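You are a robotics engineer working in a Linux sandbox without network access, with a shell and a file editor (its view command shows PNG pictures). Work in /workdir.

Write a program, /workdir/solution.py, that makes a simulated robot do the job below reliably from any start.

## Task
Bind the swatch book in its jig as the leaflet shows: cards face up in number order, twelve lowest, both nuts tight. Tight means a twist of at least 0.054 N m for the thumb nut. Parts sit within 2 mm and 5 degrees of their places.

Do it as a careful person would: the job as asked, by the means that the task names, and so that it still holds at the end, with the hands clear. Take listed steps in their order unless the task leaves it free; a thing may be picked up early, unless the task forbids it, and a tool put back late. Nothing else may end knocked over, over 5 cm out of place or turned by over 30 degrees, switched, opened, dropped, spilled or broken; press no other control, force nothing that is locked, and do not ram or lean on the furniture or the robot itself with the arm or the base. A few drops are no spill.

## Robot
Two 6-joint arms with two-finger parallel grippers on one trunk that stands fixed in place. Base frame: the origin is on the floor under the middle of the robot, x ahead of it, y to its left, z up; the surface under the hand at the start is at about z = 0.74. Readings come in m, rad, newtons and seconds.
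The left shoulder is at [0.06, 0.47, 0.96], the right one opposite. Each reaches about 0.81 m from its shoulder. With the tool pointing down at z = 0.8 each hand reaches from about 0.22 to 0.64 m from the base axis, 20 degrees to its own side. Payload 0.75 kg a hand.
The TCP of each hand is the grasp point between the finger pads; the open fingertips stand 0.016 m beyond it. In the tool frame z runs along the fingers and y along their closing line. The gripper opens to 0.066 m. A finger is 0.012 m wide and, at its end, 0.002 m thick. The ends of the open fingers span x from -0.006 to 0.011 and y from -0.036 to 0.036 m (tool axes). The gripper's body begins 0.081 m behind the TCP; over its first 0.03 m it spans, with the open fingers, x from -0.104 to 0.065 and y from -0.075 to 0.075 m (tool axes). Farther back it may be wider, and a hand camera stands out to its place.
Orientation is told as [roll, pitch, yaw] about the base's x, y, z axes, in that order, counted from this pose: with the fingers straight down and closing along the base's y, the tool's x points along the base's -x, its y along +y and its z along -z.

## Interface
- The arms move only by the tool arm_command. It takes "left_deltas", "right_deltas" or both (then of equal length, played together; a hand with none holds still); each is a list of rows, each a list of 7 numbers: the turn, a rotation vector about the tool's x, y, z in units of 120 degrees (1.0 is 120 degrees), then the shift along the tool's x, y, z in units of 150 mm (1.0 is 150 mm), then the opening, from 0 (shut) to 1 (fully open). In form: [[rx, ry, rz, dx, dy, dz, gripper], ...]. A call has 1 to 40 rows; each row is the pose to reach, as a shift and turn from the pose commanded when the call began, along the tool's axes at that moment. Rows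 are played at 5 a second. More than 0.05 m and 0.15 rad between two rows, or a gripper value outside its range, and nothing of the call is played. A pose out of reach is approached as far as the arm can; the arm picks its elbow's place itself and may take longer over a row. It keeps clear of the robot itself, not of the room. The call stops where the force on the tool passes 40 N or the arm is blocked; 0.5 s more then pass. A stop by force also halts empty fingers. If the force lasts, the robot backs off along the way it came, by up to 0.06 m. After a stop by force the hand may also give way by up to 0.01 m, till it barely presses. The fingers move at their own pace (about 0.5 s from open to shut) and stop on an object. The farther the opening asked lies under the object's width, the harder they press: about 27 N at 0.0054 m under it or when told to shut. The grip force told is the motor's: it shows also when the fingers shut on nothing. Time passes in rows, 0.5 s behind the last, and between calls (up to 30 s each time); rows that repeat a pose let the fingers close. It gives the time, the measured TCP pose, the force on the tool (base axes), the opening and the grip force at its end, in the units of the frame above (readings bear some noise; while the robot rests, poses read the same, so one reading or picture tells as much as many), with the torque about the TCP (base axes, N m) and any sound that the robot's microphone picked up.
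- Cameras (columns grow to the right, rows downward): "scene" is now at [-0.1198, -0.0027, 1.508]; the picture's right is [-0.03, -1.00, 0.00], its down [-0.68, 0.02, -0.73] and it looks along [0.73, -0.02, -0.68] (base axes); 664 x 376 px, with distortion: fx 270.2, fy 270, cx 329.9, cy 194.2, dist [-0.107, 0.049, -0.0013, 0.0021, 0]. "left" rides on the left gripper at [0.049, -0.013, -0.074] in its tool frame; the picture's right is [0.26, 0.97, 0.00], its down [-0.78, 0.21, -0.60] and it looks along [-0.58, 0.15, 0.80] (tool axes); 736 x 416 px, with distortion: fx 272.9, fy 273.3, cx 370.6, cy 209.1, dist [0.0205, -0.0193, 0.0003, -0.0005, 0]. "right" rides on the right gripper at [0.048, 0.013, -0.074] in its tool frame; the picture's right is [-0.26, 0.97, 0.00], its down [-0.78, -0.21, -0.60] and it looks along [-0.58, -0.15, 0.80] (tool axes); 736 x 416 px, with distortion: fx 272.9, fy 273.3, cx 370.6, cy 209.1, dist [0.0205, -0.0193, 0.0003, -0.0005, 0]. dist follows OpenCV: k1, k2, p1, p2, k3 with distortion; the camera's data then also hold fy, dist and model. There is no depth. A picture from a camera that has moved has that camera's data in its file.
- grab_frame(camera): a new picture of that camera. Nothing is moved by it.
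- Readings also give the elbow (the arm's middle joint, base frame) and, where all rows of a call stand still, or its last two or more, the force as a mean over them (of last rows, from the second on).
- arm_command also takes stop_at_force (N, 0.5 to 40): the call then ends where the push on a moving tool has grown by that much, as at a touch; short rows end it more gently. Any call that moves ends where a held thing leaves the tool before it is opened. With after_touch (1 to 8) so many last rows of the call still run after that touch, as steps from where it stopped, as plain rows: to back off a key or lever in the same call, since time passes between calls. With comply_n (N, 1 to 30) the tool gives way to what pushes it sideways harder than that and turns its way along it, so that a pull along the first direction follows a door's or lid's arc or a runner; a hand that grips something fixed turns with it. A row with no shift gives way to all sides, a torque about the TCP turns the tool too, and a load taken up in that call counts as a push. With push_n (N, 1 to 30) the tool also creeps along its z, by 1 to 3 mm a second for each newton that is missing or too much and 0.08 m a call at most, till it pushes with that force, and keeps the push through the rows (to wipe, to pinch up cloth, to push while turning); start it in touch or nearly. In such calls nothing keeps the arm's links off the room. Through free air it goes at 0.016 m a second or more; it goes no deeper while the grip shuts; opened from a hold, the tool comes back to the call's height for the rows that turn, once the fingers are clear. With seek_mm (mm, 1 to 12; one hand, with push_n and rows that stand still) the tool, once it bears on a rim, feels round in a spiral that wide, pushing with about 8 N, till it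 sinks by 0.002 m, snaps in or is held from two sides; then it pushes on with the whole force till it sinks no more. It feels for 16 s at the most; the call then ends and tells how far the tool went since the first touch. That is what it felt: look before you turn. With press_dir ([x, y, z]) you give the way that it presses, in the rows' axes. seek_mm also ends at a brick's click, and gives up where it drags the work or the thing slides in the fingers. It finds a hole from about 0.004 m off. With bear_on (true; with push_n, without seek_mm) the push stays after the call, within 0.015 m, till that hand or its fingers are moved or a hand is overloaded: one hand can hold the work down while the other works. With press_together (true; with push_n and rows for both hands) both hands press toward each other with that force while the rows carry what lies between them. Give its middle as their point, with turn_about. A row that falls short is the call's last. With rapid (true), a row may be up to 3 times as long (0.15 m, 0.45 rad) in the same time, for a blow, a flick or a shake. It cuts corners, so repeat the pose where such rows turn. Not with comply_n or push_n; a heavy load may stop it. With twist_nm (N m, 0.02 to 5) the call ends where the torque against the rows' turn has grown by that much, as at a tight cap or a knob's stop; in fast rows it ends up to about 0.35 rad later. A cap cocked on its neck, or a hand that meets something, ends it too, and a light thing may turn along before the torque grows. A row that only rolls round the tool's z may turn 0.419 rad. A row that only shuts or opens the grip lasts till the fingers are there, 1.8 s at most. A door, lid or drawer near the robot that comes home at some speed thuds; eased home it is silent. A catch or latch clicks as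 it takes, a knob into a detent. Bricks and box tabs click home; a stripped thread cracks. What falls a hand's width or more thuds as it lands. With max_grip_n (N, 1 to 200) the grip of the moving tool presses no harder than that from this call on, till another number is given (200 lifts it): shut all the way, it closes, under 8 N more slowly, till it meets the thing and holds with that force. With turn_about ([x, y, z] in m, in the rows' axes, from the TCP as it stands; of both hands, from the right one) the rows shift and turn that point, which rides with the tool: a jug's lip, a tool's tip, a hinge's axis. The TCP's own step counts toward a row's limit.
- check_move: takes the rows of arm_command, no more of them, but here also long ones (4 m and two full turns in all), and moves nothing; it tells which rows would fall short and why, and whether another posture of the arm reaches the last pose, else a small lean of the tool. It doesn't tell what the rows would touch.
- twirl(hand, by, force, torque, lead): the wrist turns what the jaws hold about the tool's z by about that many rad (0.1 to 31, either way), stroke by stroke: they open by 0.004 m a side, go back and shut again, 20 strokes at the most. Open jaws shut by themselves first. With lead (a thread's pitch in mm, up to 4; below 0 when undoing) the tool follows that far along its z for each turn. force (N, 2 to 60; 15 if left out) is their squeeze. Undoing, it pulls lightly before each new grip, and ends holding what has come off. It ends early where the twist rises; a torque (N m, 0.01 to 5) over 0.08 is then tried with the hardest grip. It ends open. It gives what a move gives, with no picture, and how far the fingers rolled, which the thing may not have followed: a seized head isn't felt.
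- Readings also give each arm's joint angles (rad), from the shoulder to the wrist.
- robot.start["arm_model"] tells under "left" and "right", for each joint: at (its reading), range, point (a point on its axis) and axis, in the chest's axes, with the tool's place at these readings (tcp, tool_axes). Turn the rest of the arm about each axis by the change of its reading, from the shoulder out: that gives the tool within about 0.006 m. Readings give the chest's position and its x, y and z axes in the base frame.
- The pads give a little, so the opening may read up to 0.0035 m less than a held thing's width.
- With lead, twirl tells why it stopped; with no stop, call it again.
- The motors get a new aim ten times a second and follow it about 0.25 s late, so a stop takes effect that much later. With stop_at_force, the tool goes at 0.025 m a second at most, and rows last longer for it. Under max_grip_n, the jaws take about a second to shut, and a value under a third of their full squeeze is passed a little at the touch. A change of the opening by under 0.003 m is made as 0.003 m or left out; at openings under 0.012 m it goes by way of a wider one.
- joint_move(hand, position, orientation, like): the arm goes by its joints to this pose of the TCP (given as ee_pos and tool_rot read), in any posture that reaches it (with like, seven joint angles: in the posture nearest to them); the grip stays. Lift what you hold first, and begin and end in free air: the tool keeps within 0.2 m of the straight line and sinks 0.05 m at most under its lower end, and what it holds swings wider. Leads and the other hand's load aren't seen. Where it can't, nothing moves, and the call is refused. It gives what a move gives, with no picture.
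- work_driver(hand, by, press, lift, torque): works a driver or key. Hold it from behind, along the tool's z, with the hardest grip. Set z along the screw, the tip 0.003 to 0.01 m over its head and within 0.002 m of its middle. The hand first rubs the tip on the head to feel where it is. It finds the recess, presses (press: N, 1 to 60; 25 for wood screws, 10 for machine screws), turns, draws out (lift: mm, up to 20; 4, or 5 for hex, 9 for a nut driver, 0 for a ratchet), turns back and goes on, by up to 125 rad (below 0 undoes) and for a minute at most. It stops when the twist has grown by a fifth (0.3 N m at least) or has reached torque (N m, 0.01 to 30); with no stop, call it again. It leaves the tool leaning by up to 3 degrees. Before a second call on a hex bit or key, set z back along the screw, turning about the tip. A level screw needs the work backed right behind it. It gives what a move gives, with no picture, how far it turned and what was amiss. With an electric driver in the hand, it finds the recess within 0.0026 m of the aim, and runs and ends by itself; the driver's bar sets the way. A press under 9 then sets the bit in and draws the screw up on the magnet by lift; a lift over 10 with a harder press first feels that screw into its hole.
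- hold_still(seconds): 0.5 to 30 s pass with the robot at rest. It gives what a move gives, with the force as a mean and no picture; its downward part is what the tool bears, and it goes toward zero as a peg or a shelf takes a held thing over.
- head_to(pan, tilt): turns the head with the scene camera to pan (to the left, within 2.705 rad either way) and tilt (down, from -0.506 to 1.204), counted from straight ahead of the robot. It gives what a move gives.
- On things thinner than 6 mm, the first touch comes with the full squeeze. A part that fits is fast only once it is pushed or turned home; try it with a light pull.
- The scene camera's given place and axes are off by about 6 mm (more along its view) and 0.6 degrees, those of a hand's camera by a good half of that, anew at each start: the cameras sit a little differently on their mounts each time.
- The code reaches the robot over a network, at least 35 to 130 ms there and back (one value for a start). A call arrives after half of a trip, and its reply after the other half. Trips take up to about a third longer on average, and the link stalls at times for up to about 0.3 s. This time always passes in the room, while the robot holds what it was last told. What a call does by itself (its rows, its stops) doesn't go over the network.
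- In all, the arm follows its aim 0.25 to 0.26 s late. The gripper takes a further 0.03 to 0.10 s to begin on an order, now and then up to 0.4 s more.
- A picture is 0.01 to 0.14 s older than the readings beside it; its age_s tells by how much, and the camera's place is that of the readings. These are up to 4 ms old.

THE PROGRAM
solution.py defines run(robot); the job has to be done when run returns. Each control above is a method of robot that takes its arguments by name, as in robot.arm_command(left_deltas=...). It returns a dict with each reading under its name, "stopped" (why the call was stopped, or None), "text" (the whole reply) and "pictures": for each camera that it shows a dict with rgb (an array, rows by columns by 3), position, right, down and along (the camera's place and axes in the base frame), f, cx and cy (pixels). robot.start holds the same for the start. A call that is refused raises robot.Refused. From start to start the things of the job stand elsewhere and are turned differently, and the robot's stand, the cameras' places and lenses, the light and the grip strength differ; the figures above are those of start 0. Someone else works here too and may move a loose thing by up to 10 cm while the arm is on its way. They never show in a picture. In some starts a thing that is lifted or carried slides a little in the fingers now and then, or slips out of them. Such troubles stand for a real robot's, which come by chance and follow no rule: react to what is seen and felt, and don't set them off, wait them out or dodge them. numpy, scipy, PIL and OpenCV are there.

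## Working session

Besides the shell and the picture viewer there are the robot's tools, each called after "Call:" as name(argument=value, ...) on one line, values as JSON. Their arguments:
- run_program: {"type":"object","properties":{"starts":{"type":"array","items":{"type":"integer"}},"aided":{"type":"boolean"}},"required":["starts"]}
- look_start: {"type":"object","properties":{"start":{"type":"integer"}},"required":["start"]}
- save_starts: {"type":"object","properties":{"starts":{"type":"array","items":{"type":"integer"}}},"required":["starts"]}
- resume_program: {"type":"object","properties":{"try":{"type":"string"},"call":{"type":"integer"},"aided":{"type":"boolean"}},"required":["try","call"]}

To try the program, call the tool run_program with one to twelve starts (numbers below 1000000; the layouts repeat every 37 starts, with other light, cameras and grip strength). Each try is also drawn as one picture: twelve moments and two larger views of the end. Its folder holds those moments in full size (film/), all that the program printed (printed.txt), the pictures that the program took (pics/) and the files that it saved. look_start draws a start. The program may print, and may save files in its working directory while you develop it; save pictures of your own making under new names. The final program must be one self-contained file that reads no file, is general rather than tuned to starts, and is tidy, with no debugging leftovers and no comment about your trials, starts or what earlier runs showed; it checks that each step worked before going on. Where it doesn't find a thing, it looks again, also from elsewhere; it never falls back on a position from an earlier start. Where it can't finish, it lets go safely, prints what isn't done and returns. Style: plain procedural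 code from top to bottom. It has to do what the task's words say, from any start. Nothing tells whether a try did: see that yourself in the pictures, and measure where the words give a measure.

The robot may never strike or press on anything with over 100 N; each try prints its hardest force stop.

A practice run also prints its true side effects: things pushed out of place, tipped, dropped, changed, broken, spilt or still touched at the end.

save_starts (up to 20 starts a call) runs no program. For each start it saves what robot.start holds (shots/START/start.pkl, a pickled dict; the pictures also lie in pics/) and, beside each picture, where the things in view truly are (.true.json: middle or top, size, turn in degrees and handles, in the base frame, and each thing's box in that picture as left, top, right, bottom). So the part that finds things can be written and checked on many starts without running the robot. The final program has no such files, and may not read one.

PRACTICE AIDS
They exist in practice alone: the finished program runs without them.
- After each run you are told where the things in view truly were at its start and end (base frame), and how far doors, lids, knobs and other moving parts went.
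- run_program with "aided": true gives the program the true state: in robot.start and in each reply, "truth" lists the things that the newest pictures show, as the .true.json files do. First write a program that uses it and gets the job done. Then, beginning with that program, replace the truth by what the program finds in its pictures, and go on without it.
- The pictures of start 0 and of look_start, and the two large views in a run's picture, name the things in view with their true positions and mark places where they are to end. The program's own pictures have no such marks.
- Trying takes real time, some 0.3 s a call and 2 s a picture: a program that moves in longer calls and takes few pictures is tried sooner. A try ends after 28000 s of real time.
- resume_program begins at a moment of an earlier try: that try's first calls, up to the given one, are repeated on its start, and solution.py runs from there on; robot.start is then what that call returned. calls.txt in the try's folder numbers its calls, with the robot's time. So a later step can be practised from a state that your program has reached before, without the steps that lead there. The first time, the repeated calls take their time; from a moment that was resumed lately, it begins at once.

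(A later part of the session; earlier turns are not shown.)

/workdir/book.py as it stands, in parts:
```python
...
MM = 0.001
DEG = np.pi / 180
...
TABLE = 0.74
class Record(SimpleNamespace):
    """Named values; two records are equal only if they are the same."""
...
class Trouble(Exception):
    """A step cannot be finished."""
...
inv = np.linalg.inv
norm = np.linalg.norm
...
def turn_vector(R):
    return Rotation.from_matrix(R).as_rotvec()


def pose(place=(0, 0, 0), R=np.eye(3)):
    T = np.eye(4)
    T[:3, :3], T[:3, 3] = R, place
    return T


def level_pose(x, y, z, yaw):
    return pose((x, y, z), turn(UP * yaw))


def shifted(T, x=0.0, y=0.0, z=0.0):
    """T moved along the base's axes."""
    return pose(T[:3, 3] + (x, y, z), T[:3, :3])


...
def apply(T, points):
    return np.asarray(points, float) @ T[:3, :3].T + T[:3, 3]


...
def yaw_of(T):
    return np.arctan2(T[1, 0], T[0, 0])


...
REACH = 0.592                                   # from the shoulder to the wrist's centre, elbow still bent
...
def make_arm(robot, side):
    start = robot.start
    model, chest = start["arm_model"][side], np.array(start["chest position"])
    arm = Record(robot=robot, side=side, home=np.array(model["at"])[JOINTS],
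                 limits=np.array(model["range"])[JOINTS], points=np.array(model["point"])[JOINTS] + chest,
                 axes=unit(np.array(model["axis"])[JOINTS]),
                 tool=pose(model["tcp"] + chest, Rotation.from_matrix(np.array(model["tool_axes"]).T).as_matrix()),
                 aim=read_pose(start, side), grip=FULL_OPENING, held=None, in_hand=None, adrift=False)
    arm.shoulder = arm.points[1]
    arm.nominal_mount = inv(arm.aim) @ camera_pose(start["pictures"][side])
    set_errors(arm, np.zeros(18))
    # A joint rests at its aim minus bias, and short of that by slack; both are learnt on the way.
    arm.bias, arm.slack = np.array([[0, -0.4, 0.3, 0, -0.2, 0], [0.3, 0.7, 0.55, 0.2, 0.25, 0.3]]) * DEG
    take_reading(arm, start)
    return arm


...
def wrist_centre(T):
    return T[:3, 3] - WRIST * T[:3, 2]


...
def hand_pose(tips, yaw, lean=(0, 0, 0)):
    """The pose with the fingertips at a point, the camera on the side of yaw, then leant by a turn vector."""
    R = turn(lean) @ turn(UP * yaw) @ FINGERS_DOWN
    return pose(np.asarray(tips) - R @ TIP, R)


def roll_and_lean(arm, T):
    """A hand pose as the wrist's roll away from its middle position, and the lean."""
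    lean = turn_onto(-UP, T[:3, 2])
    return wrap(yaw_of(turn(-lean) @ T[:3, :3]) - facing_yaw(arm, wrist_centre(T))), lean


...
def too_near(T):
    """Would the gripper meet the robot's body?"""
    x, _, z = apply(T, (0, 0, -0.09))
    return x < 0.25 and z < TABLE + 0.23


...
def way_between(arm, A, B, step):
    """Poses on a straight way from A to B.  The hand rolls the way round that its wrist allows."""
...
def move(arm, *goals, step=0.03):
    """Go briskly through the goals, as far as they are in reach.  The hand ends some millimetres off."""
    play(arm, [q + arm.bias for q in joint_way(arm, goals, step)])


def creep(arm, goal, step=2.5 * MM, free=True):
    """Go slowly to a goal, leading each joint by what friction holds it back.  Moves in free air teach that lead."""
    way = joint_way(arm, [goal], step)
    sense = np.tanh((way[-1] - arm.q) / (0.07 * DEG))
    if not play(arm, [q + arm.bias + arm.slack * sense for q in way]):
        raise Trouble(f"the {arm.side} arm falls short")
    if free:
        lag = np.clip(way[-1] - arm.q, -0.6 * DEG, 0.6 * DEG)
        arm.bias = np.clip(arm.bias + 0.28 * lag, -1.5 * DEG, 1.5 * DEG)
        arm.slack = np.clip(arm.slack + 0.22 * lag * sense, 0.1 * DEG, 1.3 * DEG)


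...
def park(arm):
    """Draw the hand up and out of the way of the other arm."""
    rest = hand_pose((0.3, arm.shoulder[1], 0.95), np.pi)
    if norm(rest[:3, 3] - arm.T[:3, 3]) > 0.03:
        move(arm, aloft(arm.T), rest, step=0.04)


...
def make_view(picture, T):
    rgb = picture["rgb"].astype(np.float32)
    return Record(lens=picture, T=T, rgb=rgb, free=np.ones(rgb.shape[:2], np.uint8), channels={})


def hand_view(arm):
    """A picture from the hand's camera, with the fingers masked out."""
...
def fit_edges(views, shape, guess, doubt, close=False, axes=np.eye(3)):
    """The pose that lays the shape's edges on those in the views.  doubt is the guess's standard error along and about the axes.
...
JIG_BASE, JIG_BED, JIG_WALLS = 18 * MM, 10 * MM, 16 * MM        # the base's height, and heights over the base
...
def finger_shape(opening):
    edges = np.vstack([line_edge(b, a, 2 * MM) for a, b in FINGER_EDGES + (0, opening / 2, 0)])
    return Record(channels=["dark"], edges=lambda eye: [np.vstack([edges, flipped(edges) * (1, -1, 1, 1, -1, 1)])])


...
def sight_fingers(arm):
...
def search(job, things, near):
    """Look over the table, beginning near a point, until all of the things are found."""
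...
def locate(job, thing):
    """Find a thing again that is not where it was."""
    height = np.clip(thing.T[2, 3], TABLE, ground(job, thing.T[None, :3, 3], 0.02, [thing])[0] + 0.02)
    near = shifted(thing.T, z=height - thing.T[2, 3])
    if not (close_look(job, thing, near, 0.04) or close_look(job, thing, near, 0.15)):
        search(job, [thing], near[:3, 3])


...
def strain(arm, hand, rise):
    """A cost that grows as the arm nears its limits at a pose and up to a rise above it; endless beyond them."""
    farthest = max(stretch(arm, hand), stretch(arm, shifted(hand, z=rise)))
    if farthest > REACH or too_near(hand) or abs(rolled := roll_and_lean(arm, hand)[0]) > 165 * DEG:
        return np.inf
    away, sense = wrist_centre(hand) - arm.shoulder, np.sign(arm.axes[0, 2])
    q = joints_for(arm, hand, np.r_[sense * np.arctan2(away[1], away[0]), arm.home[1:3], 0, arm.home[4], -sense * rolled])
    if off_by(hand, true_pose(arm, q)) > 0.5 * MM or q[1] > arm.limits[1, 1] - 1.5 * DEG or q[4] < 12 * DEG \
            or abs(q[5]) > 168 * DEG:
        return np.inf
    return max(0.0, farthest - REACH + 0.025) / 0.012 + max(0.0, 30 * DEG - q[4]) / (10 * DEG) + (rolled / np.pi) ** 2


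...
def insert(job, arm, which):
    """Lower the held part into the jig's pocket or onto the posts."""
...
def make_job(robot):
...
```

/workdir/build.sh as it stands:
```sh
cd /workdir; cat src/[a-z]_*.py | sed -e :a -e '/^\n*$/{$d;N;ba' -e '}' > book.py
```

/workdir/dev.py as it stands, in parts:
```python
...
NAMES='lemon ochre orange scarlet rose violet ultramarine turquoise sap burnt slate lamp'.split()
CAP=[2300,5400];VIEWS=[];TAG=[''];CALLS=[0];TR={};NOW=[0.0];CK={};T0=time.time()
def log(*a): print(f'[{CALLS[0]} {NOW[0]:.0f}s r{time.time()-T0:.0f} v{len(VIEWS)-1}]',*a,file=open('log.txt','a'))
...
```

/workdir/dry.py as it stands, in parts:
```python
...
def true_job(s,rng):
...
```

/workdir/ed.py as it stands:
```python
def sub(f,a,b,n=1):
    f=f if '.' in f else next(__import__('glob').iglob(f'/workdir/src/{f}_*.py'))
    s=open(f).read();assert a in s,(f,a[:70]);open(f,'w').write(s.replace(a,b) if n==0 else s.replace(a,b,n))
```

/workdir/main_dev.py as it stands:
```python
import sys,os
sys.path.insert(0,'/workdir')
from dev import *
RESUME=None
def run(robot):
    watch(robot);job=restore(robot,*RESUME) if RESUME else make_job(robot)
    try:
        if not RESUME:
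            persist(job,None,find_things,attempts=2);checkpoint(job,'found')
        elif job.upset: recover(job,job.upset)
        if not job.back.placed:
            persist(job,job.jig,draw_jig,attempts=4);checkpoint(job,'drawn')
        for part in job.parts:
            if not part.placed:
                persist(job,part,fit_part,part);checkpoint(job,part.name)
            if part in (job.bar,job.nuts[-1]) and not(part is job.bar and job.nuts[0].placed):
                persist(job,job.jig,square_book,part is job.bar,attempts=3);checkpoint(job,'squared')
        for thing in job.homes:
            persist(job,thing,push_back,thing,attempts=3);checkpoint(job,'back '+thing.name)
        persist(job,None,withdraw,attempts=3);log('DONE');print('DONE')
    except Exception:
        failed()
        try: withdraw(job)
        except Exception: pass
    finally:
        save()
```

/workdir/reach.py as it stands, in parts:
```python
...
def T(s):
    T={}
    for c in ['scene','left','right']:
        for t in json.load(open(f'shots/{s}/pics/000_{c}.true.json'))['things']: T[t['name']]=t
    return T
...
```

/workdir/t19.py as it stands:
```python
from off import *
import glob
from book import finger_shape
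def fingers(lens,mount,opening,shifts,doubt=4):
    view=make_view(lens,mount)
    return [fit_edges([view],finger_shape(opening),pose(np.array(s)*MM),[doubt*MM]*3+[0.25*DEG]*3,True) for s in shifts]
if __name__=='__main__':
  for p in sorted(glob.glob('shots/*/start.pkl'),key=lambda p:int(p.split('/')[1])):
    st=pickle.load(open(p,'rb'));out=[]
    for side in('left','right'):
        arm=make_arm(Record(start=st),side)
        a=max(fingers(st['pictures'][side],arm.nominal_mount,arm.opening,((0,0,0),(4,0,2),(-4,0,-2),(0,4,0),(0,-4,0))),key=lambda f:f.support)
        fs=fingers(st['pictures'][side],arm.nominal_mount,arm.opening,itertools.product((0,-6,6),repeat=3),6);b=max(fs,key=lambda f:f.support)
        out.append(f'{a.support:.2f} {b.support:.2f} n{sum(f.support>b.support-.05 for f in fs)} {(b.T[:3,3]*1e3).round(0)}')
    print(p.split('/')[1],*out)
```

```bash
cd /workdir; cat off.py; cat dry.py; grep -h ADRIFT runs/03[2-5]*/log.txt | cut -c1-110 | awk '{print $5,$6,$7,$8,$9,$10,$11,$12,$13,$14,$15}' | sort | uniq -c | sort -rn | head -40
```

```text
# offline replay helpers
from show import *
import dev
dev.log=lambda *a:None
_L={}
def LOG(run):
    if run not in _L: _L.clear();_L[run]=pickle.load(open(f'/workdir/runs/{run}/log.pkl','rb'))
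    return _L[run]
def job_at(run,call):
    L=LOG(run);c=max([k for k in L['ck'] if k<=call] or [min(L['ck'])]);job=restore(None,run,c);job.by={t.name:t for t in job.things};return job
def V(run,k): return load_view(LOG(run)['views'][k])
def replay(job,run,ks,f,*a):
    vs=[V(run,k) for k in ks];it=iter(vs);VIEWS.append(dict(marks=[]))
    book.travel=lambda *a:None;book.hand_view=lambda arm:next(it)
    return f(job,*a),vs
# kinematic dry run of the planner on true layouts
import sys,json,pickle,time
import book
from book import *
from dev import NAMES
import importlib;importlib.reload(book)
from book import *
def true_job(s,rng):
    job=make_job(Record(start=pickle.load(open(f'shots/{s}/start.pkl','rb'))));tr={}
    for c in('left','right','scene'): tr.update({t['name'].split()[0]:t for t in json.load(open(f'shots/{s}/pics/000_{c}.true.json'))['things']})
    P=lambda t,z:level_pose(*t['centre'][:2],z,np.radians(t['yaw']+180))
    ref=None
    for c in job.cards+[job.front]:
        t=tr.get(NAMES[c.number-1] if c.number else 'front')
        c.T=P(t,ON_RAILS) if t else None
    if any(c.T is None for c in job.cards+[job.front]) or 'back' not in tr or 'spine' not in tr: return None
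    job.jig.T=P(tr['binding'],TABLE+JIG_BASE);jy=job.jig.T[1,3]
    for b,side in zip(job.boards,(1,-1)): b.T=board_pose([c.T for c in job.cards if side*(c.T[1,3]-jy)>0])
    job.boards[1].T=board_pose([c.T for c in job.cards+[job.front] if c.T[1,3]<jy]) if 0 else job.boards[1].T
    job.leaflet.T=level_pose(job.jig.T[0,3]+.19,jy,TABLE,np.pi/2)
    t=tr['back'];job.back.T=P(t,t['foot_top_z'][0]+.003+.065*np.sin(np.radians(t['tilt'])))
    t=tr['spine'];job.bar.T=P(t,t['centre'][2]+.002)
    for n in job.nuts:
        while 1:
            T=level_pose(*job.boards[1].T[:2,3]+rng.uniform(-.22,.22,2),0,0);g=ground(job,apply(T,footprint(NUT)),.002)
            if np.ptp(g)<1e-3 and g.max()<ON_RAILS+.001 and T[0,3]>.27 and T[1,3]>-.6: break
        n.T=shifted(T,z=g.max()+.01)
    return job
EV=[]
from builtins import print
def ev(t,g,k=''): EV.append(f"{k}{t.name.replace('card ','').split()[0][:3]}{g.arm.side[0].upper()}"+(f'({g.total:.0f})' if getattr(g,'total',0)>3 else ''))
def pick(job,t,g):
    if t.shape is not CARD or g.total>3: ev(t,g)
    g.arm.held,g.arm.in_hand,g.arm.grasp=t,inv(g.hand),g;t.T=None
def set_down(job,arm,spot): arm.held.T,arm.held=spot,None;EV[-1]='~'+EV[-1]
def insert(job,arm,k): arm.held.T=seats(job,arm.held)[k];arm.held=None
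def start_nut(job,arm):
    h=upright_hand(arm,seats(job,arm.held)[0][:3,3],-140*DEG)
    if strain(arm,h,.025)>3: EV.append(f'NUTSTRAIN{strain(arm,h,.025):.0f}')
    arm.held.T=shifted(seats(job,arm.held)[0],z=-.007);arm.held=None
def take_hold(job,t,g): ev(t,g,'>');g.arm.T=t.T@g.hand
def shove(arm,way): EV[-1]+=f'{way[0]*1e3:.0f}';return np.array(way)
def reach_for(job,t,g): ev(t,g,'>>')
for n in'pick set_down insert start_nut take_hold shove reach_for'.split(): setattr(book,n,globals()[n])
for n in'tighten square_book locate locate_book locate_board let_go move recover'.split(): setattr(book,n,lambda *a,**k:None)
book.print=lambda *a:None
if __name__=='__main__':
  for s in map(int,sys.argv[1:]) if sys.argv[1:] else range(37):
    job=true_job(s,np.random.default_rng(s));EV.clear();t0=time.time()
    if not job: print(s,'incomplete truth');continue
    try:
        persist(job,job.jig,book.draw_jig,attempts=2)
        for p in job.parts: persist(job,p,book.fit_part,p,attempts=4)
        for t in job.homes: book.push_back(job,t)
    except Trouble as e: EV.append('FAIL '+str(e))
    print(s,f'{time.time()-t0:.0f}s',' '.join(EV),flush=True)
      1 ADRIFT right move travel [733.71 -88.11 204.91] y-140.9 t59.8 t: 1699.6
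      1 ADRIFT right move travel [718.7 -55.91 169.29] y160.7 t61.9 t: 5260.1
      1 ADRIFT right move travel [713.81 -63.56 163.96] y164.7 t57.2 t: 2725.0
      1 ADRIFT right move travel [498.07 -65.74 109.37] y104.9 t13.9 stopped in
      1 ADRIFT right move travel [406.93 -27.46 128.55] y144.5 t25.1 stopped in
      1 ADRIFT right move travel [252.37 175.75 55.51] y95.6 t35.0 stopped in
      1 ADRIFT right move travel [ 744.4 -112.47 239.58] y174.3 t61.5 t:
      1 ADRIFT right move travel [ 314.57 -218.26 41.98] y-158.2 t4.3 stopped
      1 ADRIFT right creep lift [525.03 -76.08 156.42] y-121.3 t6.4 t: 445.9
      1 ADRIFT left move travel [777.48 211.3 231. ] y-168.3 t58.4 t:
      1 ADRIFT left creep lower [331.19 -83.87 23.11] y0.5 t24.9 t: 495.6
      1 ADRIFT left creep lower [330.31 -82.45 27.72] y0.2 t24.9 t: 403.6
      1 ADRIFT left creep lower [328.91 -82.46 27.62] y0.5 t24.8 t: 449.4
```

```bash
cd /workdir; cat > t20.py <<'E'
from off import *
import glob,sys
from t19 import fingers
for p in sorted(glob.glob('shots/*/start.pkl'),key=lambda p:int(p.split('/')[1])):
    if int(p.split('/')[1])<37: continue
    st=pickle.load(open(p,'rb'));out=[]
    for side in('left','right'):
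        arm=make_arm(Record(start=st),side);t=time.time()
        fs=fingers(st['pictures'][side],arm.nominal_mount,arm.opening,itertools.product((0,-6,6),repeat=3),6);b=max(fs,key=lambda f:f.support)
        out.append(f'{b.support:.2f} n{sum(f.support>b.support-.05 for f in fs)} {(b.T[:3,3]*1e3).round(0)} {time.time()-t:.1f}s')
    print(p.split('/')[1],*out)
E
python t20.py; cat reach.py | head -30
```

```text
147 1.00 n2 [ 7. -1. -7.] 0.2s 1.00 n7 [-0.  4.  0.] 0.2s
200 0.99 n3 [-8. -2. -1.] 0.2s 0.99 n4 [ 2. -1. -3.] 0.2s
201 1.00 n6 [ 3. -2. -6.] 0.2s 0.99 n7 [-5. -1.  4.] 0.2s
202 1.00 n8 [ 3.  2. -1.] 0.2s 0.99 n6 [-5.  2.  1.] 0.2s
203 1.00 n5 [ 2. -4. -4.] 0.2s 1.00 n5 [-5. -0.  8.] 0.2s
204 1.00 n4 [ 1. -1.  1.] 0.2s 0.94 n6 [-3.  2.  4.] 0.2s
205 1.00 n5 [-3.  0.  1.] 0.2s 1.00 n4 [-5.  0. -2.] 0.2s
206 1.00 n5 [-2. -1.  3.] 0.2s 1.00 n7 [ 0. -1.  0.] 0.2s
207 1.00 n7 [-3.  3.  5.] 0.2s 1.00 n5 [-1.  1.  1.] 0.2s
208 1.00 n6 [ 0. -3. -1.] 0.2s 1.00 n4 [ 0. -2.  1.] 0.2s
209 1.00 n6 [ 4. -0. -1.] 0.2s 0.99 n7 [-0.  2.  3.] 0.2s
210 0.99 n3 [ 4. -3. -7.] 0.2s 1.00 n6 [6. 3. 0.] 0.2s
211 1.00 n5 [ 0. -1. -0.] 0.2s 0.97 n3 [ 4.  5. -4.] 0.2s
212 1.00 n5 [ 1.  4. -3.] 0.2s 1.00 n4 [-1.  1.  8.] 0.2s
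213 1.00 n3 [ 0. -3. -8.] 0.2s 1.00 n5 [ 3. -2.  8.] 0.2s
214 1.00 n6 [ 0.  3. -2.] 0.2s 0.99 n5 [-1.  1. -1.] 0.2s
215 1.00 n3 [-9. -0.  3.] 0.2s 0.99 n5 [ 3. -2.  4.] 0.2s
216 1.00 n6 [ 4. -3. -2.] 0.2s 1.00 n6 [ 0. -3.  6.] 0.2s
217 1.00 n4 [ 4. -2. -2.] 0.2s 1.00 n8 [2. 2. 1.] 0.2s
218 0.97 n5 [ 1. -1. -2.] 0.2s 0.97 n5 [-2.  0.  1.] 0.2s
import json,numpy as np
def T(s):
    T={}
    for c in ['scene','left','right']:
        for t in json.load(open(f'shots/{s}/pics/000_{c}.true.json'))['things']: T[t['name']]=t
    return T
def need(sh,p,yaw,L=0.595):
    # smallest lean about closing line
    a=np.array([np.cos(yaw),np.sin(yaw),0]); 
    for th in range(0,75,1):
        for sg in(1,-1):
            w=np.array(p)+0.2*(np.array([0,0,1])*np.cos(np.radians(th))+sg*a*np.sin(np.radians(th)))+0.012*np.array([0,0,1])
            if np.linalg.norm(w-sh)<=L: return th
    return 99
SL=np.array([.06,.47,.96]);SR=np.array([.06,-.47,.96])
for s in range(37):
    t=T(s); j=np.array(t['binding jig']['centre'])
    out=f"{s:2d} jig {j[0]:.3f} {j[1]:+.2f} L{need(SL,j+[0,.03,0.01],np.pi/2):3d} R{need(SR,j+[0,-.03,0.01],np.pi/2):3d} |"
    for n in ['scarlet','slate grey','lemon yellow','lamp black','front','burnt sienna','back']:
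        k=[x for x in t if x.startswith(n)]
        if not k: out+=' ?';continue
        c=t[k[0]]; p=np.array(c['centre']); p[2]=.755; y=np.radians(c['yaw']); a=np.array([np.cos(y),np.sin(y),0])
        sh=SL if n in('scarlet','slate grey','lemon yellow','lamp black') else SR
        out+=f" {n[:4]} {np.linalg.norm((p-sh)[:2]):.3f} {min(need(sh,p+d*a,y) for d in(-.03,0,.03)):2d}"
    print(out)
```

```bash
cd /workdir; cat > e10.py <<'E'
from ed import sub
sub('e','''def sight_fingers(arm):
    view = make_view(hand_view(arm).lens, arm.nominal_mount)
    fits = [fit_edges([view], finger_shape(arm.opening), pose(np.array(shift) * MM), [4 * MM] * 3 + [0.25 * DEG] * 3, True)
            for shift in ((0, 0, 0), (4, 0, 2), (-4, 0, -2), (0, 4, 0), (0, -4, 0))]
    fit = max(fits, key=lambda fit: fit.support)
    if fit.support < 0.6:
        raise Trouble(f"the {arm.side} camera does not show its fingers")
''','''def sight_fingers(arm):
    """Measure the camera's place on its hand by the outline of the fingers, before another background if need be."""
    for place in (arm.T, shifted(arm.T, x=0.12), shifted(arm.T, z=0.08)):
        move(arm, place)
        view, shape = make_view(hand_view(arm).lens, arm.nominal_mount), finger_shape(arm.opening)
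        fits = [fit_edges([view], shape, pose(shift), [6 * MM] * 3 + [0.25 * DEG] * 3, True)
                for shift in itertools.product(np.array([0, -5, 5, -10, 10]) * MM, repeat=3)]
        fit = max(fits, key=lambda fit: fit.support)
        if fit.support > 0.8:
            break
    else:
        raise Trouble(f"the {arm.side} camera does not show its fingers")
''')
sub('j','''    search(job, [job.jig], (job.boards[0].T[:3, 3] + job.boards[1].T[:3, 3]) / 2)
''','''    left, right = (board.T for board in job.boards)
    job.jig.T = level_pose(*(left + right)[:2, 3] / 2, TABLE + JIG_BASE, yaw_of(left + right))
    locate(job, job.jig)
''')
sub('f','if fit.score > 0.5 and not any','if fit.score > 0.48 and not any')
E
python e10.py; sh build.sh; python - <<'E'
import numpy as np
from dry import *
for s in range(37):
    j=true_job(s,np.random.default_rng(0))
    if j: l,r=(b.T for b in j.boards);print(s,((j.jig.T-(l+r)/2)[:2,3]*1e3).round(),round(np.degrees(yaw_of(j.jig.T)-yaw_of(l+r)),1),end=' | ')
E
cat > solution.py <<'E'
import sys
sys.path.insert(0,'/workdir')
from book import *
import pickle
def run(robot):
    job=make_job(robot);out=[]
    for a in job.arms: park(a)
    arm=job.arms[0]
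    def ask(T):
        aims=way_between(arm,arm.T,shifted(T,z=.1),.2)+[shifted(T,z=.05),T]
        rows=[]
        for A in aims:
            S=inv(arm.aim)@A;rows.append([*map(float,np.r_[turn_vector(S[:3,:3])/(120*DEG),S[:3,3]/.15]),1.0])
        try: r=robot.check_move(left_deltas=rows[-40:]);return r['text'] if isinstance(r,dict) else str(r)
        except robot.Refused as e: return 'REFUSED '+str(e)
    T=hand_pose((.339,-.083,.748),0,(0,0,0));
    first=True
    for x,y in itertools.product((.27,.30,.34,.38),(-.08,0.0,.1,.25)):
        for yaw,lean in itertools.product((0,90,180,270),((0,0),(0,-25),(0,25),(-25,0),(-20,-20))):
            T=hand_pose((x,y,.748),yaw*DEG,np.r_[lean,0]*DEG)
            if strain(arm,T,0.0)<np.inf:
                t=ask(T);out.append((T,x,y,yaw,lean,t))
    pickle.dump(out,open('probe.pkl','wb'));print(len(out))
E
```

```text
0 [ 17. -12.] 0.5 | 1 [5. 3.] 0.0 | 2 [ 17. -22.] 0.0 | 3 [  5. -11.] -1.0 | 4 [18. -6.] 2.5 | 5 [ 11. -22.] -2.0 | 6 [28.  6.] 0.5 | 7 [17. 12.] -0.5 | 8 [15. -0.] -0.5 | 9 [14. -7.] 1.0 | 10 [18. -3.] -0.5 | 11 [34.  0.] 0.5 | 12 [  9. -25.] 3.0 | 13 [ 14. -13.] 2.0 | 14 [ 10. -11.] -0.5 | 15 [12. -4.] -1.5 | 16 [18. -5.] 1.2 | 17 [21. -6.] -1.5 | 18 [11.  3.] 3.5 | 19 [22. 13.] 0.5 | 20 [ 9. -3.] 5.5 | 21 [ 8. -6.] 4.5 | 22 [30. -7.] -2.0 | 23 [17. 11.] -0.5 | 24 [17.  3.] 1.5 | 25 [10.  3.] 1.5 | 26 [14. -1.] 2.5 | 27 [  4. -17.] -0.5 | 28 [ 15. -12.] -4.5 | 29 [21. -2.] 1.5 | 30 [ 14. -17.] 1.0 | 31 [30. 11.] 2.0 | 32 [11.  4.] 0.5 | 33 [33.  7.] -1.5 | 34 [22. -2.] 0.5 | 35 [14. -8.] 3.5 | 36 [  6. -14.] 0.5 | 
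```

Call:
run_program(starts=[112], aided=true)

```text
start 112: the program ran to its end; ended at 18 s after 202 calls; force stops 0; side effects: none; picture: runs/037_start112/film.png
truly, at the start (base frame, m): binding jig middle [0.485, 0.06, 0.757], turned -90.0 degrees; back cover middle [0.642, -0.308, 0.776], turned -175.0 degrees; lemon yellow swatch card middle [0.532, 0.253, 0.755], turned -90.0 degrees; ochre swatch card middle [0.429, -0.14, 0.755], turned -90.0 degrees; orange swatch card middle [0.368, 0.403, 0.755], turned -90.0 degrees; scarlet swatch card middle [0.614, 0.253, 0.755], turned -90.0 degrees; rose swatch card middle [0.511, -0.29, 0.755], turned -90.0 degrees; violet swatch card middle [0.45, 0.403, 0.755], turned -90.0 degrees; ultramarine swatch card middle [0.429, -0.29, 0.755], turned -90.0 degrees; turquoise swatch card middle [0.532, 0.403, 0.755], turned -90.0 degrees; sap green swatch card middle [0.368, 0.253, 0.755], turned -90.0 degrees; burnt sienna swatch card middle [0.511, -0.14, 0.755], turned -90.0 degrees; slate grey swatch card middle [0.614, 0.403, 0.755], turned -90.0 degrees; lamp black swatch card middle [0.45, 0.253, 0.755], turned -90.0 degrees; front cover middle [0.593, -0.14, 0.755], turned -90.0 degrees; spine bar middle [0.477, -0.138, 0.759], turned -31.0 degrees
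truly, at the end (base frame, m): binding jig middle [0.485, 0.06, 0.757], turned -90.0 degrees; back cover middle [0.642, -0.308, 0.776], turned -175.0 degrees; lemon yellow swatch card middle [0.532, 0.253, 0.755], turned -90.0 degrees; ochre swatch card middle [0.429, -0.14, 0.755], turned -90.0 degrees; orange swatch card middle [0.368, 0.403, 0.755], turned -90.0 degrees; scarlet swatch card middle [0.614, 0.253, 0.755], turned -90.0 degrees; rose swatch card middle [0.511, -0.29, 0.755], turned -90.0 degrees; violet swatch card middle [0.45, 0.403, 0.755], turned -90.0 degrees; ultramarine swatch card middle [0.429, -0.29, 0.755], turned -90.0 degrees; turquoise swatch card middle [0.532, 0.403, 0.755], turned -90.0 degrees; sap green swatch card middle [0.368, 0.253, 0.755], turned -90.0 degrees; burnt sienna swatch card middle [0.511, -0.14, 0.755], turned -90.0 degrees; slate grey swatch card middle [0.614, 0.403, 0.755], turned -90.0 degrees; lamp black swatch card middle [0.45, 0.253, 0.755], turned -90.0 degrees; front cover middle [0.593, -0.14, 0.755], turned -90.0 degrees; spine bar middle [0.477, -0.138, 0.759], turned -31.0 degrees
200
```

```bash
cd /workdir; python - <<'E'
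import pickle,numpy as np,collections
from book import *
o=pickle.load(open('runs/037_start112/probe.pkl','rb'))
c=collections.Counter(t[-1][:60] for t in o);print(c.most_common(6))
for T,x,y,yaw,lean,t in o:
    if 'short' in t or 'REF' in t: print(x,y,yaw,lean,'wrist',wrist_centre(T).round(3),t[:230].replace('\n',' '))
E
```

```text
[('every row is in reach', 194), ('left hand would fall short: row 38 (row 38: the arm would me', 6)]
0.3 -0.08 0 (0, -25) wrist [ 0.206 -0.08   0.942] left hand would fall short: row 38 (row 38: the arm would meet the robot's body; short by 0.027 m and 0.0 rad; no clear posture reaches the last pose from here; it does with the tool turned by [-0.332, 0.367, -0.175] rad about the
0.3 -0.08 0 (-20, -20) wrist [ 0.225 -0.008  0.937] left hand would fall short: row 38 (row 38: the arm would meet the robot's body; short by 0.027 m and 0.0 rad; no clear posture reaches the last pose from here; it does with the tool turned by [0.017, 0.244, -0.087] rad about the 
0.3 0.0 0 (0, -25) wrist [0.206 0.    0.942] left hand would fall short: row 38 (row 38: the arm would meet the robot's body; short by 0.029 m and 0.0 rad; no clear posture reaches the last pose from here; it does with the tool turned by [0.0, 0.262, 0.0] rad about the base 
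0.3 0.0 0 (-20, -20) wrist [0.225 0.072 0.937] left hand would fall short: row 38 (row 38: the arm would meet the robot's body; short by 0.027 m and 0.0 rad; no clear posture reaches the last pose from here; it does with the tool turned by [0.017, 0.244, -0.087] rad about the 
0.3 0.1 0 (0, -25) wrist [0.206 0.1   0.942] left hand would fall short: row 38 (row 38: the arm would meet the robot's body; short by 0.03 m and 0.0 rad; no clear posture reaches the last pose from here; it does with the tool turned by [0.0, 0.262, 0.0] rad about the base a
0.3 0.25 0 (0, -25) wrist [0.206 0.25  0.942] left hand would fall short: row 38 (row 38: the arm would meet the robot's body; short by 0.031 m and 0.0 rad; no clear posture reaches the last pose from here; it does with the tool turned by [0.0, 0.262, 0.0] rad about the base 
```

```bash
cd /workdir; cat > e11.py <<'E'
from ed import sub
sub('b','''    x, _, z = apply(T, (0, 0, -0.09))
    return x < 0.25 and z < TABLE + 0.23
''','''    x, _, z = apply(T, [(0, 0, -0.09), (-0.104, 0, -0.16)]).T
    return np.any((x < (0.25, 0.175)) & (z < TABLE + 0.23))
''')
sub('b','''held=None, in_hand=None, adrift=False)''','''held=None, in_hand=None, adrift=False, shortfalls=[])''')
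sub('b','''for q in way]):
        raise Trouble(f"the {arm.side} arm falls short")''','''for q in way]):
        arm.shortfalls.append(wrist_centre(goal))
        raise Trouble(f"the {arm.side} arm falls short")''')
sub('g','''    if farthest > REACH or too_near(hand) or abs(rolled := roll_and_lean(arm, hand)[0]) > 165 * DEG:
        return np.inf
''','''    failures = sum(norm(wrist_centre(hand) - place) < 0.025 for place in arm.shortfalls)
    if farthest > REACH or too_near(hand) or failures > 1 or abs(rolled := roll_and_lean(arm, hand)[0]) > 165 * DEG:
        return np.inf
''')
sub('g','''    return max(0.0, farthest - REACH + 0.025) / 0.012 + max(0.0, 30 * DEG - q[4]) / (10 * DEG) + (rolled / np.pi) ** 2
''','''    return max(0.0, farthest - REACH + 0.025) / 0.012 + max(0.0, 30 * DEG - q[4]) / (10 * DEG) + (rolled / np.pi) ** 2 \\
        + 5.0 * failures
''')
E
python e11.py; sh build.sh; (timeout 560 python dry.py > dry.out 2>&1 &) ; for r in 140 136; do echo == $r; grep -n -B9 -A7 "TROUBLE" runs/035_start$r/log.txt | cut -c1-200 | head -42; done
```

```text
== 140
16-[109 208s r186 v51] TAKE jig right cost2.6 lean25 at [-35.     0.     3.49] w48 o66
17-[118 225s r196 v51] lower 1 [-0.54 -0.46 -0.29]
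18-[122 235s r206 v51] shove [-155.    0.] [-155.76    2.53]
19-[129 251s r217 v53] close jig 0.95 s0.99/0.99/0.90 [381.72 -42.48  18.23] y89.8 t0.1  true [379. -38.  17.] y90.0 t0
20-[129 251s r217 v53] CHECKPOINT drawn real 217s
21-[129 251s r218 v53] TAKE back cover right cost5.8 lean40 at [61.71  0.   21.83] w41 o63
22-[132 262s r225 v54] sight back cover True s0.87/0.93/0.96 [ 688.81 -462.3     7.33] y35.7 t4.9 d [-0.43  0.58 -0.31]  true [ 690. -458.   32.] y36.0 t5 
23-[137 270s r229 v54] lower 1 [-3.01  2.51 -4.37]
24-[140 272s r233 v55] inhand s0.38/0.38/0.31 d [0. 0. 0.] [0. 0. 0.] open 39.5 F18.3
25:[140 272s r233 v55] TROUBLE the hand does not show the back cover as it should; trying again
26-[140 272s r233 v55] CHECKPOINT upset real 233s
27-[145 282s r244 v55] lower 2 [1.22 1.82 3.31]
28-[152 301s r257 v57] close jig 0.96 s0.99/0.99/0.90 [381.59 -42.42  18.29] y89.8 t0.1  true [379. -38.  17.] y90.0 t0
29-[155 306s r261 v58] BOARD right board [-0.96  0.56] 0.1
30-[159 314s r267 v60] close back cover 0.94 s0.94/0.94/0.89 [ 551.66 -407.49   19.62] y38.9 t0.2  true [ 551. -403.   44.] y39.0 t0
31-[159 314s r267 v60] TAKE back cover right cost1.5 lean10 at [56.08  0.   17.  ] w41 o63
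32-[161 323s r273 v61] sight back cover True s0.94/0.94/1.00 [ 551.06 -406.83   19.22] y39.0 t0.1 d [-0.6   0.66 -0.4 ]  true [ 551. -403.   44.] y39.0 t0 
== 136
26-[141 269s r249 v63] sight second nut True s0.95/0.95/1.00 [ 387.92 -135.64   15.79] y-0.3 t0.0 d [-0.12 -0.36 -0.21]  
27-[146 280s r258 v65] close jig 0.99 s0.99/0.99/0.72 [529.79  10.16  17.79] y90.4 t0.1  true [535.  10.  17.] y90.0 t0
28-[146 280s r258 v65] TAKE jig left cost3.3 lean30 at [35.    0.    3.85] w48 o66
29-[155 296s r267 v65] lower 2 [ 0.17 -0.57  1.23]
30-[159 303s r274 v65] shove [-90.   0.] [-93.29  -2.39]
31-[165 312s r281 v67] close jig 1.00 s1.00/1.00/0.68 [436.75   7.55  18.16] y91.0 t0.3  true [442.   7.  17.] y91.0 t0
32-[165 312s r281 v67] CHECKPOINT drawn real 281s
33-[165 312s r281 v67] TAKE back cover right cost6.2 lean40 at [61.71  0.   21.83] w41 o63
34-[168 321s r288 v68] sight back cover False s0.28/0.28/0.96 [ 673.4  -337.53   16.56] y69.9 t0.2 d [0. 0. 0.]  true [ 697. -331.   37.] y86.0 t22 
35:[168 321s r288 v68] TROUBLE the back cover is not where it was; trying again
36-[168 321s r288 v68] CHECKPOINT upset real 288s
37-[175 338s r299 v70] close jig 1.00 s1.00/1.00/0.71 [436.71   7.42  17.95] y90.9 t0.4  true [442.   7.  17.] y91.0 t0
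38-[178 344s r303 v71] BOARD right board [-0.77  0.08] 0.1
39-[182 351s r310 v73] close back cover 0.87 s0.89/0.94/1.00 [ 684.67 -328.92   13.79] y86.4 t22.5  true [ 697. -331.   37.] y86.0 t22
40-[182 351s r314 v73] TAKE back cover right cost7.4 lean50 at [54.    8.81 25.89] w5 o23
41-[184 359s r319 v74] sight back cover True s0.79/0.81/0.95 [ 684.79 -329.86   14.26] y86.5 t22.5 d [ 0.12 -0.94  0.47]  true [ 697. -331.   37.] y86.0 t22 
42-[192 370s r326 v74] lower 2 [-0.36  2.92 -1.93]
```

```bash
cd /workdir; sleep 200; cat dry.out | cut -c1-170
```

```text
0 6s ~spiR >jigR-75 bacR(4) ~firR 4L(3) froR spiR firR ~secR secR >>jigR79
1 10s >jigL-80 ~bacR bacR(5) ~spiR 2R(3) froR(4) ~spiR(4) spiL firL ~secR secL >>jigL84
2 17s >jigL-45 ~bacR bacR(3) ~secR ~spiR froR(5) spiR(7) ~firR ~firL firL ~secR ~secL secL >>jigL49
3 8s ~spiR >jigR-55 bacR ~firR froR spiR firR ~secR(8) secL >>jigR59
4 8s ~bacR bacR(4) froR spiR(6) ~firR firL ~secR secL(4)
5 19s >jigL-45 ~bacR bacR(3) froR(3) spiR(7) ~firR ~firL firL ~secR ~secL secL >>jigL49
6 5s >jigL-80 bacR(5) ~secR ~firR 2R(3) froR(4) spiL(6) ~firR firL ~secR secL >>jigL84
7 15s >jigR-105 ~bacR bacR froR spiR firR ~secR(7) secL >>jigR109
8 5s ~spiR ~firR >jigR-100 bacR froR spiR firR secR >>jigR104
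9 5s ~firR bacR(5) ~secR froR spiR(5) ~firR firL ~secR secL(4)
10 24s >jigL(4)-95 ~bacR(4) bacR(3) 4L(3) ~spiR ~firR >rigR-78 froR spiR(7) ~firR ~firL firL ~secR ~secL secL >>jigL99 >rigR78
11 10s >jigL-80 ~bacR(3) bacR(5) 2R(3) froR(3) ~spiR(4) spiL ~firR firL secL >>jigL84
12 15s ~firR >jigR-125 ~bacR(10) bacR ~spiL >lefL-48 4L(3) >rigR-58 froR spiL(4) firR secR >>jigR129 >lefL48 >rigR58
13 10s >jigR-105 ~bacR bacR froR spiR firR ~secL secL >>jigR109
14 6s >jigR-125 bacR(7) >lefL-38 ~secR 4L(4) froR(4) spiR ~firR firR secR >>jigR129 >lefL38
15 6s >jigR-55 bacR froR spiR firR ~secR(4) secL >>jigR59
16 23s >jigL(4)-95 ~bacR(4) bacR(3) ~firR 4L(3) ~spiR(4) ~secR >rigR-58 froR spiR(10) ~firR ~firL firL ~secR ~secL secL >>jigL99 >rigR58
17 8s bacR >lefL18 ~firR >lefL18 ~secR froR ~spiR spiL ~firR firL ~secR secL >lefL-36
```

```bash
cd /workdir; cp main_dev.py solution.py; sed -i 's/CAP=\[2300,5400\]/CAP=[2600,14000]/' dev.py
```

```text
(no output)
```

Call:
run_program(starts=[184,162,160,149], aided=true)

```text
start 184: the program ran to its end; ended at 1706 s after 1125 calls; force stops 0; side effects: none; picture: runs/038_start184/film.png
truly, at the start (base frame, m): binding jig middle [0.485, 0.06, 0.757], turned -90.0 degrees; back cover middle [0.67, -0.249, 0.774], turned 14.0 degrees; lemon yellow swatch card middle [0.528, 0.288, 0.755], turned -91.0 degrees; ochre swatch card middle [0.429, -0.14, 0.755], turned -90.0 degrees; orange swatch card middle [0.366, 0.44, 0.755], turned -91.0 degrees; scarlet swatch card middle [0.61, 0.287, 0.755], turned -91.0 degrees; rose swatch card middle [0.511, -0.29, 0.755], turned -90.0 degrees; violet swatch card middle [0.448, 0.439, 0.755], turned -91.0 degrees; ultramarine swatch card middle [0.429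, -0.29, 0.755], turned -90.0 degrees; turquoise swatch card middle [0.53, 0.438, 0.755], turned -91.0 degrees; sap green swatch card middle [0.364, 0.29, 0.755], turned -91.0 degrees; burnt sienna swatch card middle [0.511, -0.14, 0.755], turned -90.0 degrees; slate grey swatch card middle [0.612, 0.437, 0.755], turned -91.0 degrees; lamp black swatch card middle [0.446, 0.289, 0.755], turned -91.0 degrees; front cover middle [0.593, -0.14, 0.755], turned -90.0 degrees; spine bar middle [0.618, -0.057, 0.745], turned 84.0 degrees
truly, at the end (base frame, m): binding jig middle [0.483, 0.075, 0.757], turned -84.0 degrees; back cover middle [0.482, 0.074, 0.795], turned -84.0 degrees; lemon yellow swatch card middle [0.482, 0.074, 0.804], turned -85.0 degrees; ochre swatch card middle [0.482, 0.074, 0.801], turned -85.0 degrees; orange swatch card middle [0.482, 0.074, 0.798], turned -84.0 degrees; scarlet swatch card middle [0.482, 0.074, 0.795], turned -85.0 degrees; rose swatch card middle [0.483, 0.074, 0.793], turned -85.0 degrees; violet swatch card middle [0.482, 0.074, 0.79], turned -85.0 degrees; ultramarine swatch card middle [0.482, 0.074, 0.787], turned -85.0 degrees; sap green swatch card middle [0.483, 0.074, 0.781], turned -85.0 degrees; burnt sienna swatch card middle [0.482, 0.074, 0.778], turned -84.0 degrees; slate grey swatch card middle [0.482, 0.074, 0.775], turned -84.0 degrees; lamp black swatch card middle [0.482, 0.074, 0.772], turned -84.0 degrees; front cover middle [0.483, 0.074, 0.807], turned -84.0 degrees; spine bar middle [0.477, 0.127, 0.811], turned 96.0 degrees; thumb nut middle [0.459, 0.126, 0.819], turned -155.0 degrees
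stopped in row 6 (left hand): the held thing left the tool; trying again
the card 2 does not lie in its place; trying again
the fingers have missed the first nut; trying again
DONE

start 162: the program ran to its end; ended at 1769 s after 1213 calls; force stops 0; side effects: none; picture: runs/038_start162/film.png
truly, at the start (base frame, m): binding jig middle [0.535, -0.09, 0.757], turned -90.0 degrees; back cover middle [0.708, -0.481, 0.775], turned -139.0 degrees; lemon yellow swatch card middle [0.571, 0.132, 0.755], turned -89.0 degrees; ochre swatch card middle [0.479, -0.29, 0.755], turned -90.0 degrees; orange swatch card middle [0.406, 0.28, 0.755], turned -89.0 degrees; scarlet swatch card middle [0.653, 0.133, 0.755], turned -89.0 degrees; rose swatch card middle [0.561, -0.44, 0.755], turned -90.0 degrees; violet swatch card middle [0.488, 0.281, 0.755], turned -89.0 degrees; ultramarine swatch card middle [0.479, -0.44, 0.755], turned -90.0 degrees; turquoise swatch card middle [0.57, 0.282, 0.755], turned -89.0 degrees; sap green swatch card middle [0.407, 0.13, 0.755], turned -89.0 degrees; burnt sienna swatch card middle [0.561, -0.29, 0.755], turned -90.0 degrees; slate grey swatch card middle [0.652, 0.283, 0.755], turned -89.0 degrees; lamp black swatch card middle [0.489, 0.131, 0.755], turned -89.0 degrees; front cover middle [0.643, -0.29, 0.755], turned -90.0 degrees; spine bar middle [0.44, -0.474, 0.748], turned 177.0 degrees
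truly, at the end (base frame, m): binding jig middle [0.533, -0.088, 0.757], turned -91.0 degrees; back cover middle [0.533, -0.088, 0.795], turned -91.0 degrees; lemon yellow swatch card middle [0.533, -0.088, 0.804], turned -90.0 degrees; ochre swatch card middle [0.533, -0.088, 0.801], turned -90.0 degrees; orange swatch card middle [0.533, -0.088, 0.798], turned -90.0 degrees; scarlet swatch card middle [0.533, -0.088, 0.795], turned -90.0 degrees; rose swatch card middle [0.533, -0.088, 0.793], turned -90.0 degrees; violet swatch card middle [0.533, -0.088, 0.79], turned -90.0 degrees; ultramarine swatch card middle [0.533, -0.088, 0.787], turned -90.0 degrees; turquoise swatch card middle [0.533, -0.088, 0.784], turned -90.0 degrees; sap green swatch card middle [0.533, -0.088, 0.781], turned -90.0 degrees; burnt sienna swatch card middle [0.534, -0.088, 0.778], turned -90.0 degrees; slate grey swatch card middle [0.534, -0.088, 0.775], turned -90.0 degrees; lamp black swatch card middle [0.533, -0.088, 0.772], turned -91.0 degrees; front cover middle [0.533, -0.088, 0.807], turned -90.0 degrees; spine bar middle [0.534, -0.035, 0.811], turned -91.0 degrees
the first nut sits askew in the fingers; trying again
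the first nut sits askew in the fingers; trying again
DONE

start 160: the program ran to its end; ended at 1805 s after 920 calls; force stops 0; side effects: none; picture: runs/038_start160/film.png
truly, at the start (base frame, m): binding jig middle [0.535, -0.09, 0.757], turned -90.0 degrees; back cover middle [0.742, -0.407, 0.77], turned -160.0 degrees; lemon yellow swatch card middle [0.557, 0.136, 0.755], turned -95.0 degrees; ochre swatch card middle [0.49, -0.268, 0.755], turned -91.0 degrees; orange swatch card middle [0.407, 0.3, 0.755], turned -95.0 degrees; scarlet swatch card middle [0.639, 0.128, 0.755], turned -95.0 degrees; rose swatch card middle [0.569, -0.419, 0.755], turned -91.0 degrees; violet swatch card middle [0.489, 0.292, 0.755], turned -95.0 degrees; ultramarine swatch card middle [0.487, -0.418, 0.755], turned -91.0 degrees; turquoise swatch card middle [0.57, 0.285, 0.755], turned -95.0 degrees; sap green swatch card middle [0.394, 0.15, 0.755], turned -95.0 degrees; burnt sienna swatch card middle [0.572, -0.269, 0.755], turned -91.0 degrees; slate grey swatch card middle [0.652, 0.278, 0.755], turned -95.0 degrees; lamp black swatch card middle [0.475, 0.143, 0.755], turned -95.0 degrees; front cover middle [0.654, -0.271, 0.755], turned -91.0 degrees; spine bar middle [0.428, 0.041, 0.742], turned 164.0 degrees
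truly, at the end (base frame, m): binding jig middle [0.401, -0.093, 0.757], turned -90.0 degrees; back cover middle [0.401, -0.093, 0.795], turned -91.0 degrees; lemon yellow swatch card middle [0.557, 0.136, 0.755], turned -95.0 degrees; ochre swatch card middle [0.49, -0.268, 0.755], turned -91.0 degrees; orange swatch card middle [0.407, 0.3, 0.755], turned -95.0 degrees; scarlet swatch card middle [0.639, 0.128, 0.755], turned -95.0 degrees; rose swatch card middle [0.569, -0.42, 0.755], turned -91.0 degrees; violet swatch card middle [0.489, 0.292, 0.755], turned -95.0 degrees; ultramarine swatch card middle [0.487, -0.418, 0.755], turned -91.0 degrees; turquoise swatch card middle [0.57, 0.285, 0.755], turned -95.0 degrees; sap green swatch card middle [0.394, 0.15, 0.755], turned -95.0 degrees; burnt sienna swatch card middle [0.572, -0.27, 0.755], turned -91.0 degrees; slate grey swatch card middle [0.652, 0.278, 0.755], turned -95.0 degrees; lamp black swatch card middle [0.401, -0.092, 0.772], turned -90.0 degrees; front cover middle [0.654, -0.271, 0.755], turned -91.0 degrees; spine bar middle [0.427, 0.041, 0.749], turned -17.0 degrees
the fingers have missed the spine bar; trying again
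not found: spine bar; trying again
not found: spine bar; trying again
the spine bar is not where it was; trying again
the spine bar is not where it was; trying again
not found: spine bar; trying again
book.Lost: not found: spine bar

start 149: the program ran to its end; ended at 1417 s after 968 calls; force stops 0; side effects: none; picture: runs/038_start149/film.png
truly, at the start (base frame, m): binding jig middle [0.485, 0.06, 0.757], turned -90.0 degrees; back cover middle [0.642, -0.308, 0.776], turned -175.0 degrees; lemon yellow swatch card middle [0.532, 0.253, 0.755], turned -90.0 degrees; ochre swatch card middle [0.429, -0.14, 0.755], turned -90.0 degrees; orange swatch card middle [0.368, 0.403, 0.755], turned -90.0 degrees; scarlet swatch card middle [0.614, 0.253, 0.755], turned -90.0 degrees; rose swatch card middle [0.511, -0.29, 0.755], turned -90.0 degrees; violet swatch card middle [0.45, 0.403, 0.755], turned -90.0 degrees; ultramarine swatch card middle [0.429, -0.29, 0.755], turned -90.0 degrees; turquoise swatch card middle [0.532, 0.403, 0.755], turned -90.0 degrees; sap green swatch card middle [0.368, 0.253, 0.755], turned -90.0 degrees; burnt sienna swatch card middle [0.511, -0.14, 0.755], turned -90.0 degrees; slate grey swatch card middle [0.614, 0.403, 0.755], turned -90.0 degrees; lamp black swatch card middle [0.45, 0.253, 0.755], turned -90.0 degrees; front cover middle [0.593, -0.14, 0.755], turned -90.0 degrees; spine bar middle [0.477, -0.138, 0.759], turned -31.0 degrees
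truly, at the end (base frame, m): binding jig middle [0.486, 0.068, 0.757], turned -89.0 degrees; back cover middle [0.485, 0.069, 0.795], turned -89.0 degrees; lemon yellow swatch card middle [0.484, 0.069, 0.804], turned -90.0 degrees; ochre swatch card middle [0.485, 0.069, 0.801], turned -89.0 degrees; orange swatch card middle [0.485, 0.069, 0.798], turned -89.0 degrees; rose swatch card middle [0.486, 0.069, 0.793], turned -88.0 degrees; ultramarine swatch card middle [0.485, 0.069, 0.787], turned -88.0 degrees; turquoise swatch card middle [0.485, 0.069, 0.784], turned -89.0 degrees; burnt sienna swatch card middle [0.485, 0.069, 0.778], turned -89.0 degrees; slate grey swatch card middle [0.485, 0.069, 0.775], turned -89.0 degrees; front cover middle [0.486, 0.069, 0.807], turned -89.0 degrees; spine bar middle [0.484, 0.122, 0.811], turned -90.0 degrees; thumb nut middle [0.466, 0.122, 0.819], turned 96.0 degrees; thumb nut middle [0.502, 0.123, 0.819], turned -93.0 degrees; card rest middle [0.491, 0.328, 0.747], turned -90.0 degrees; cover rest middle [0.475, -0.216, 0.747], turned -90.0 degrees
DONE
```

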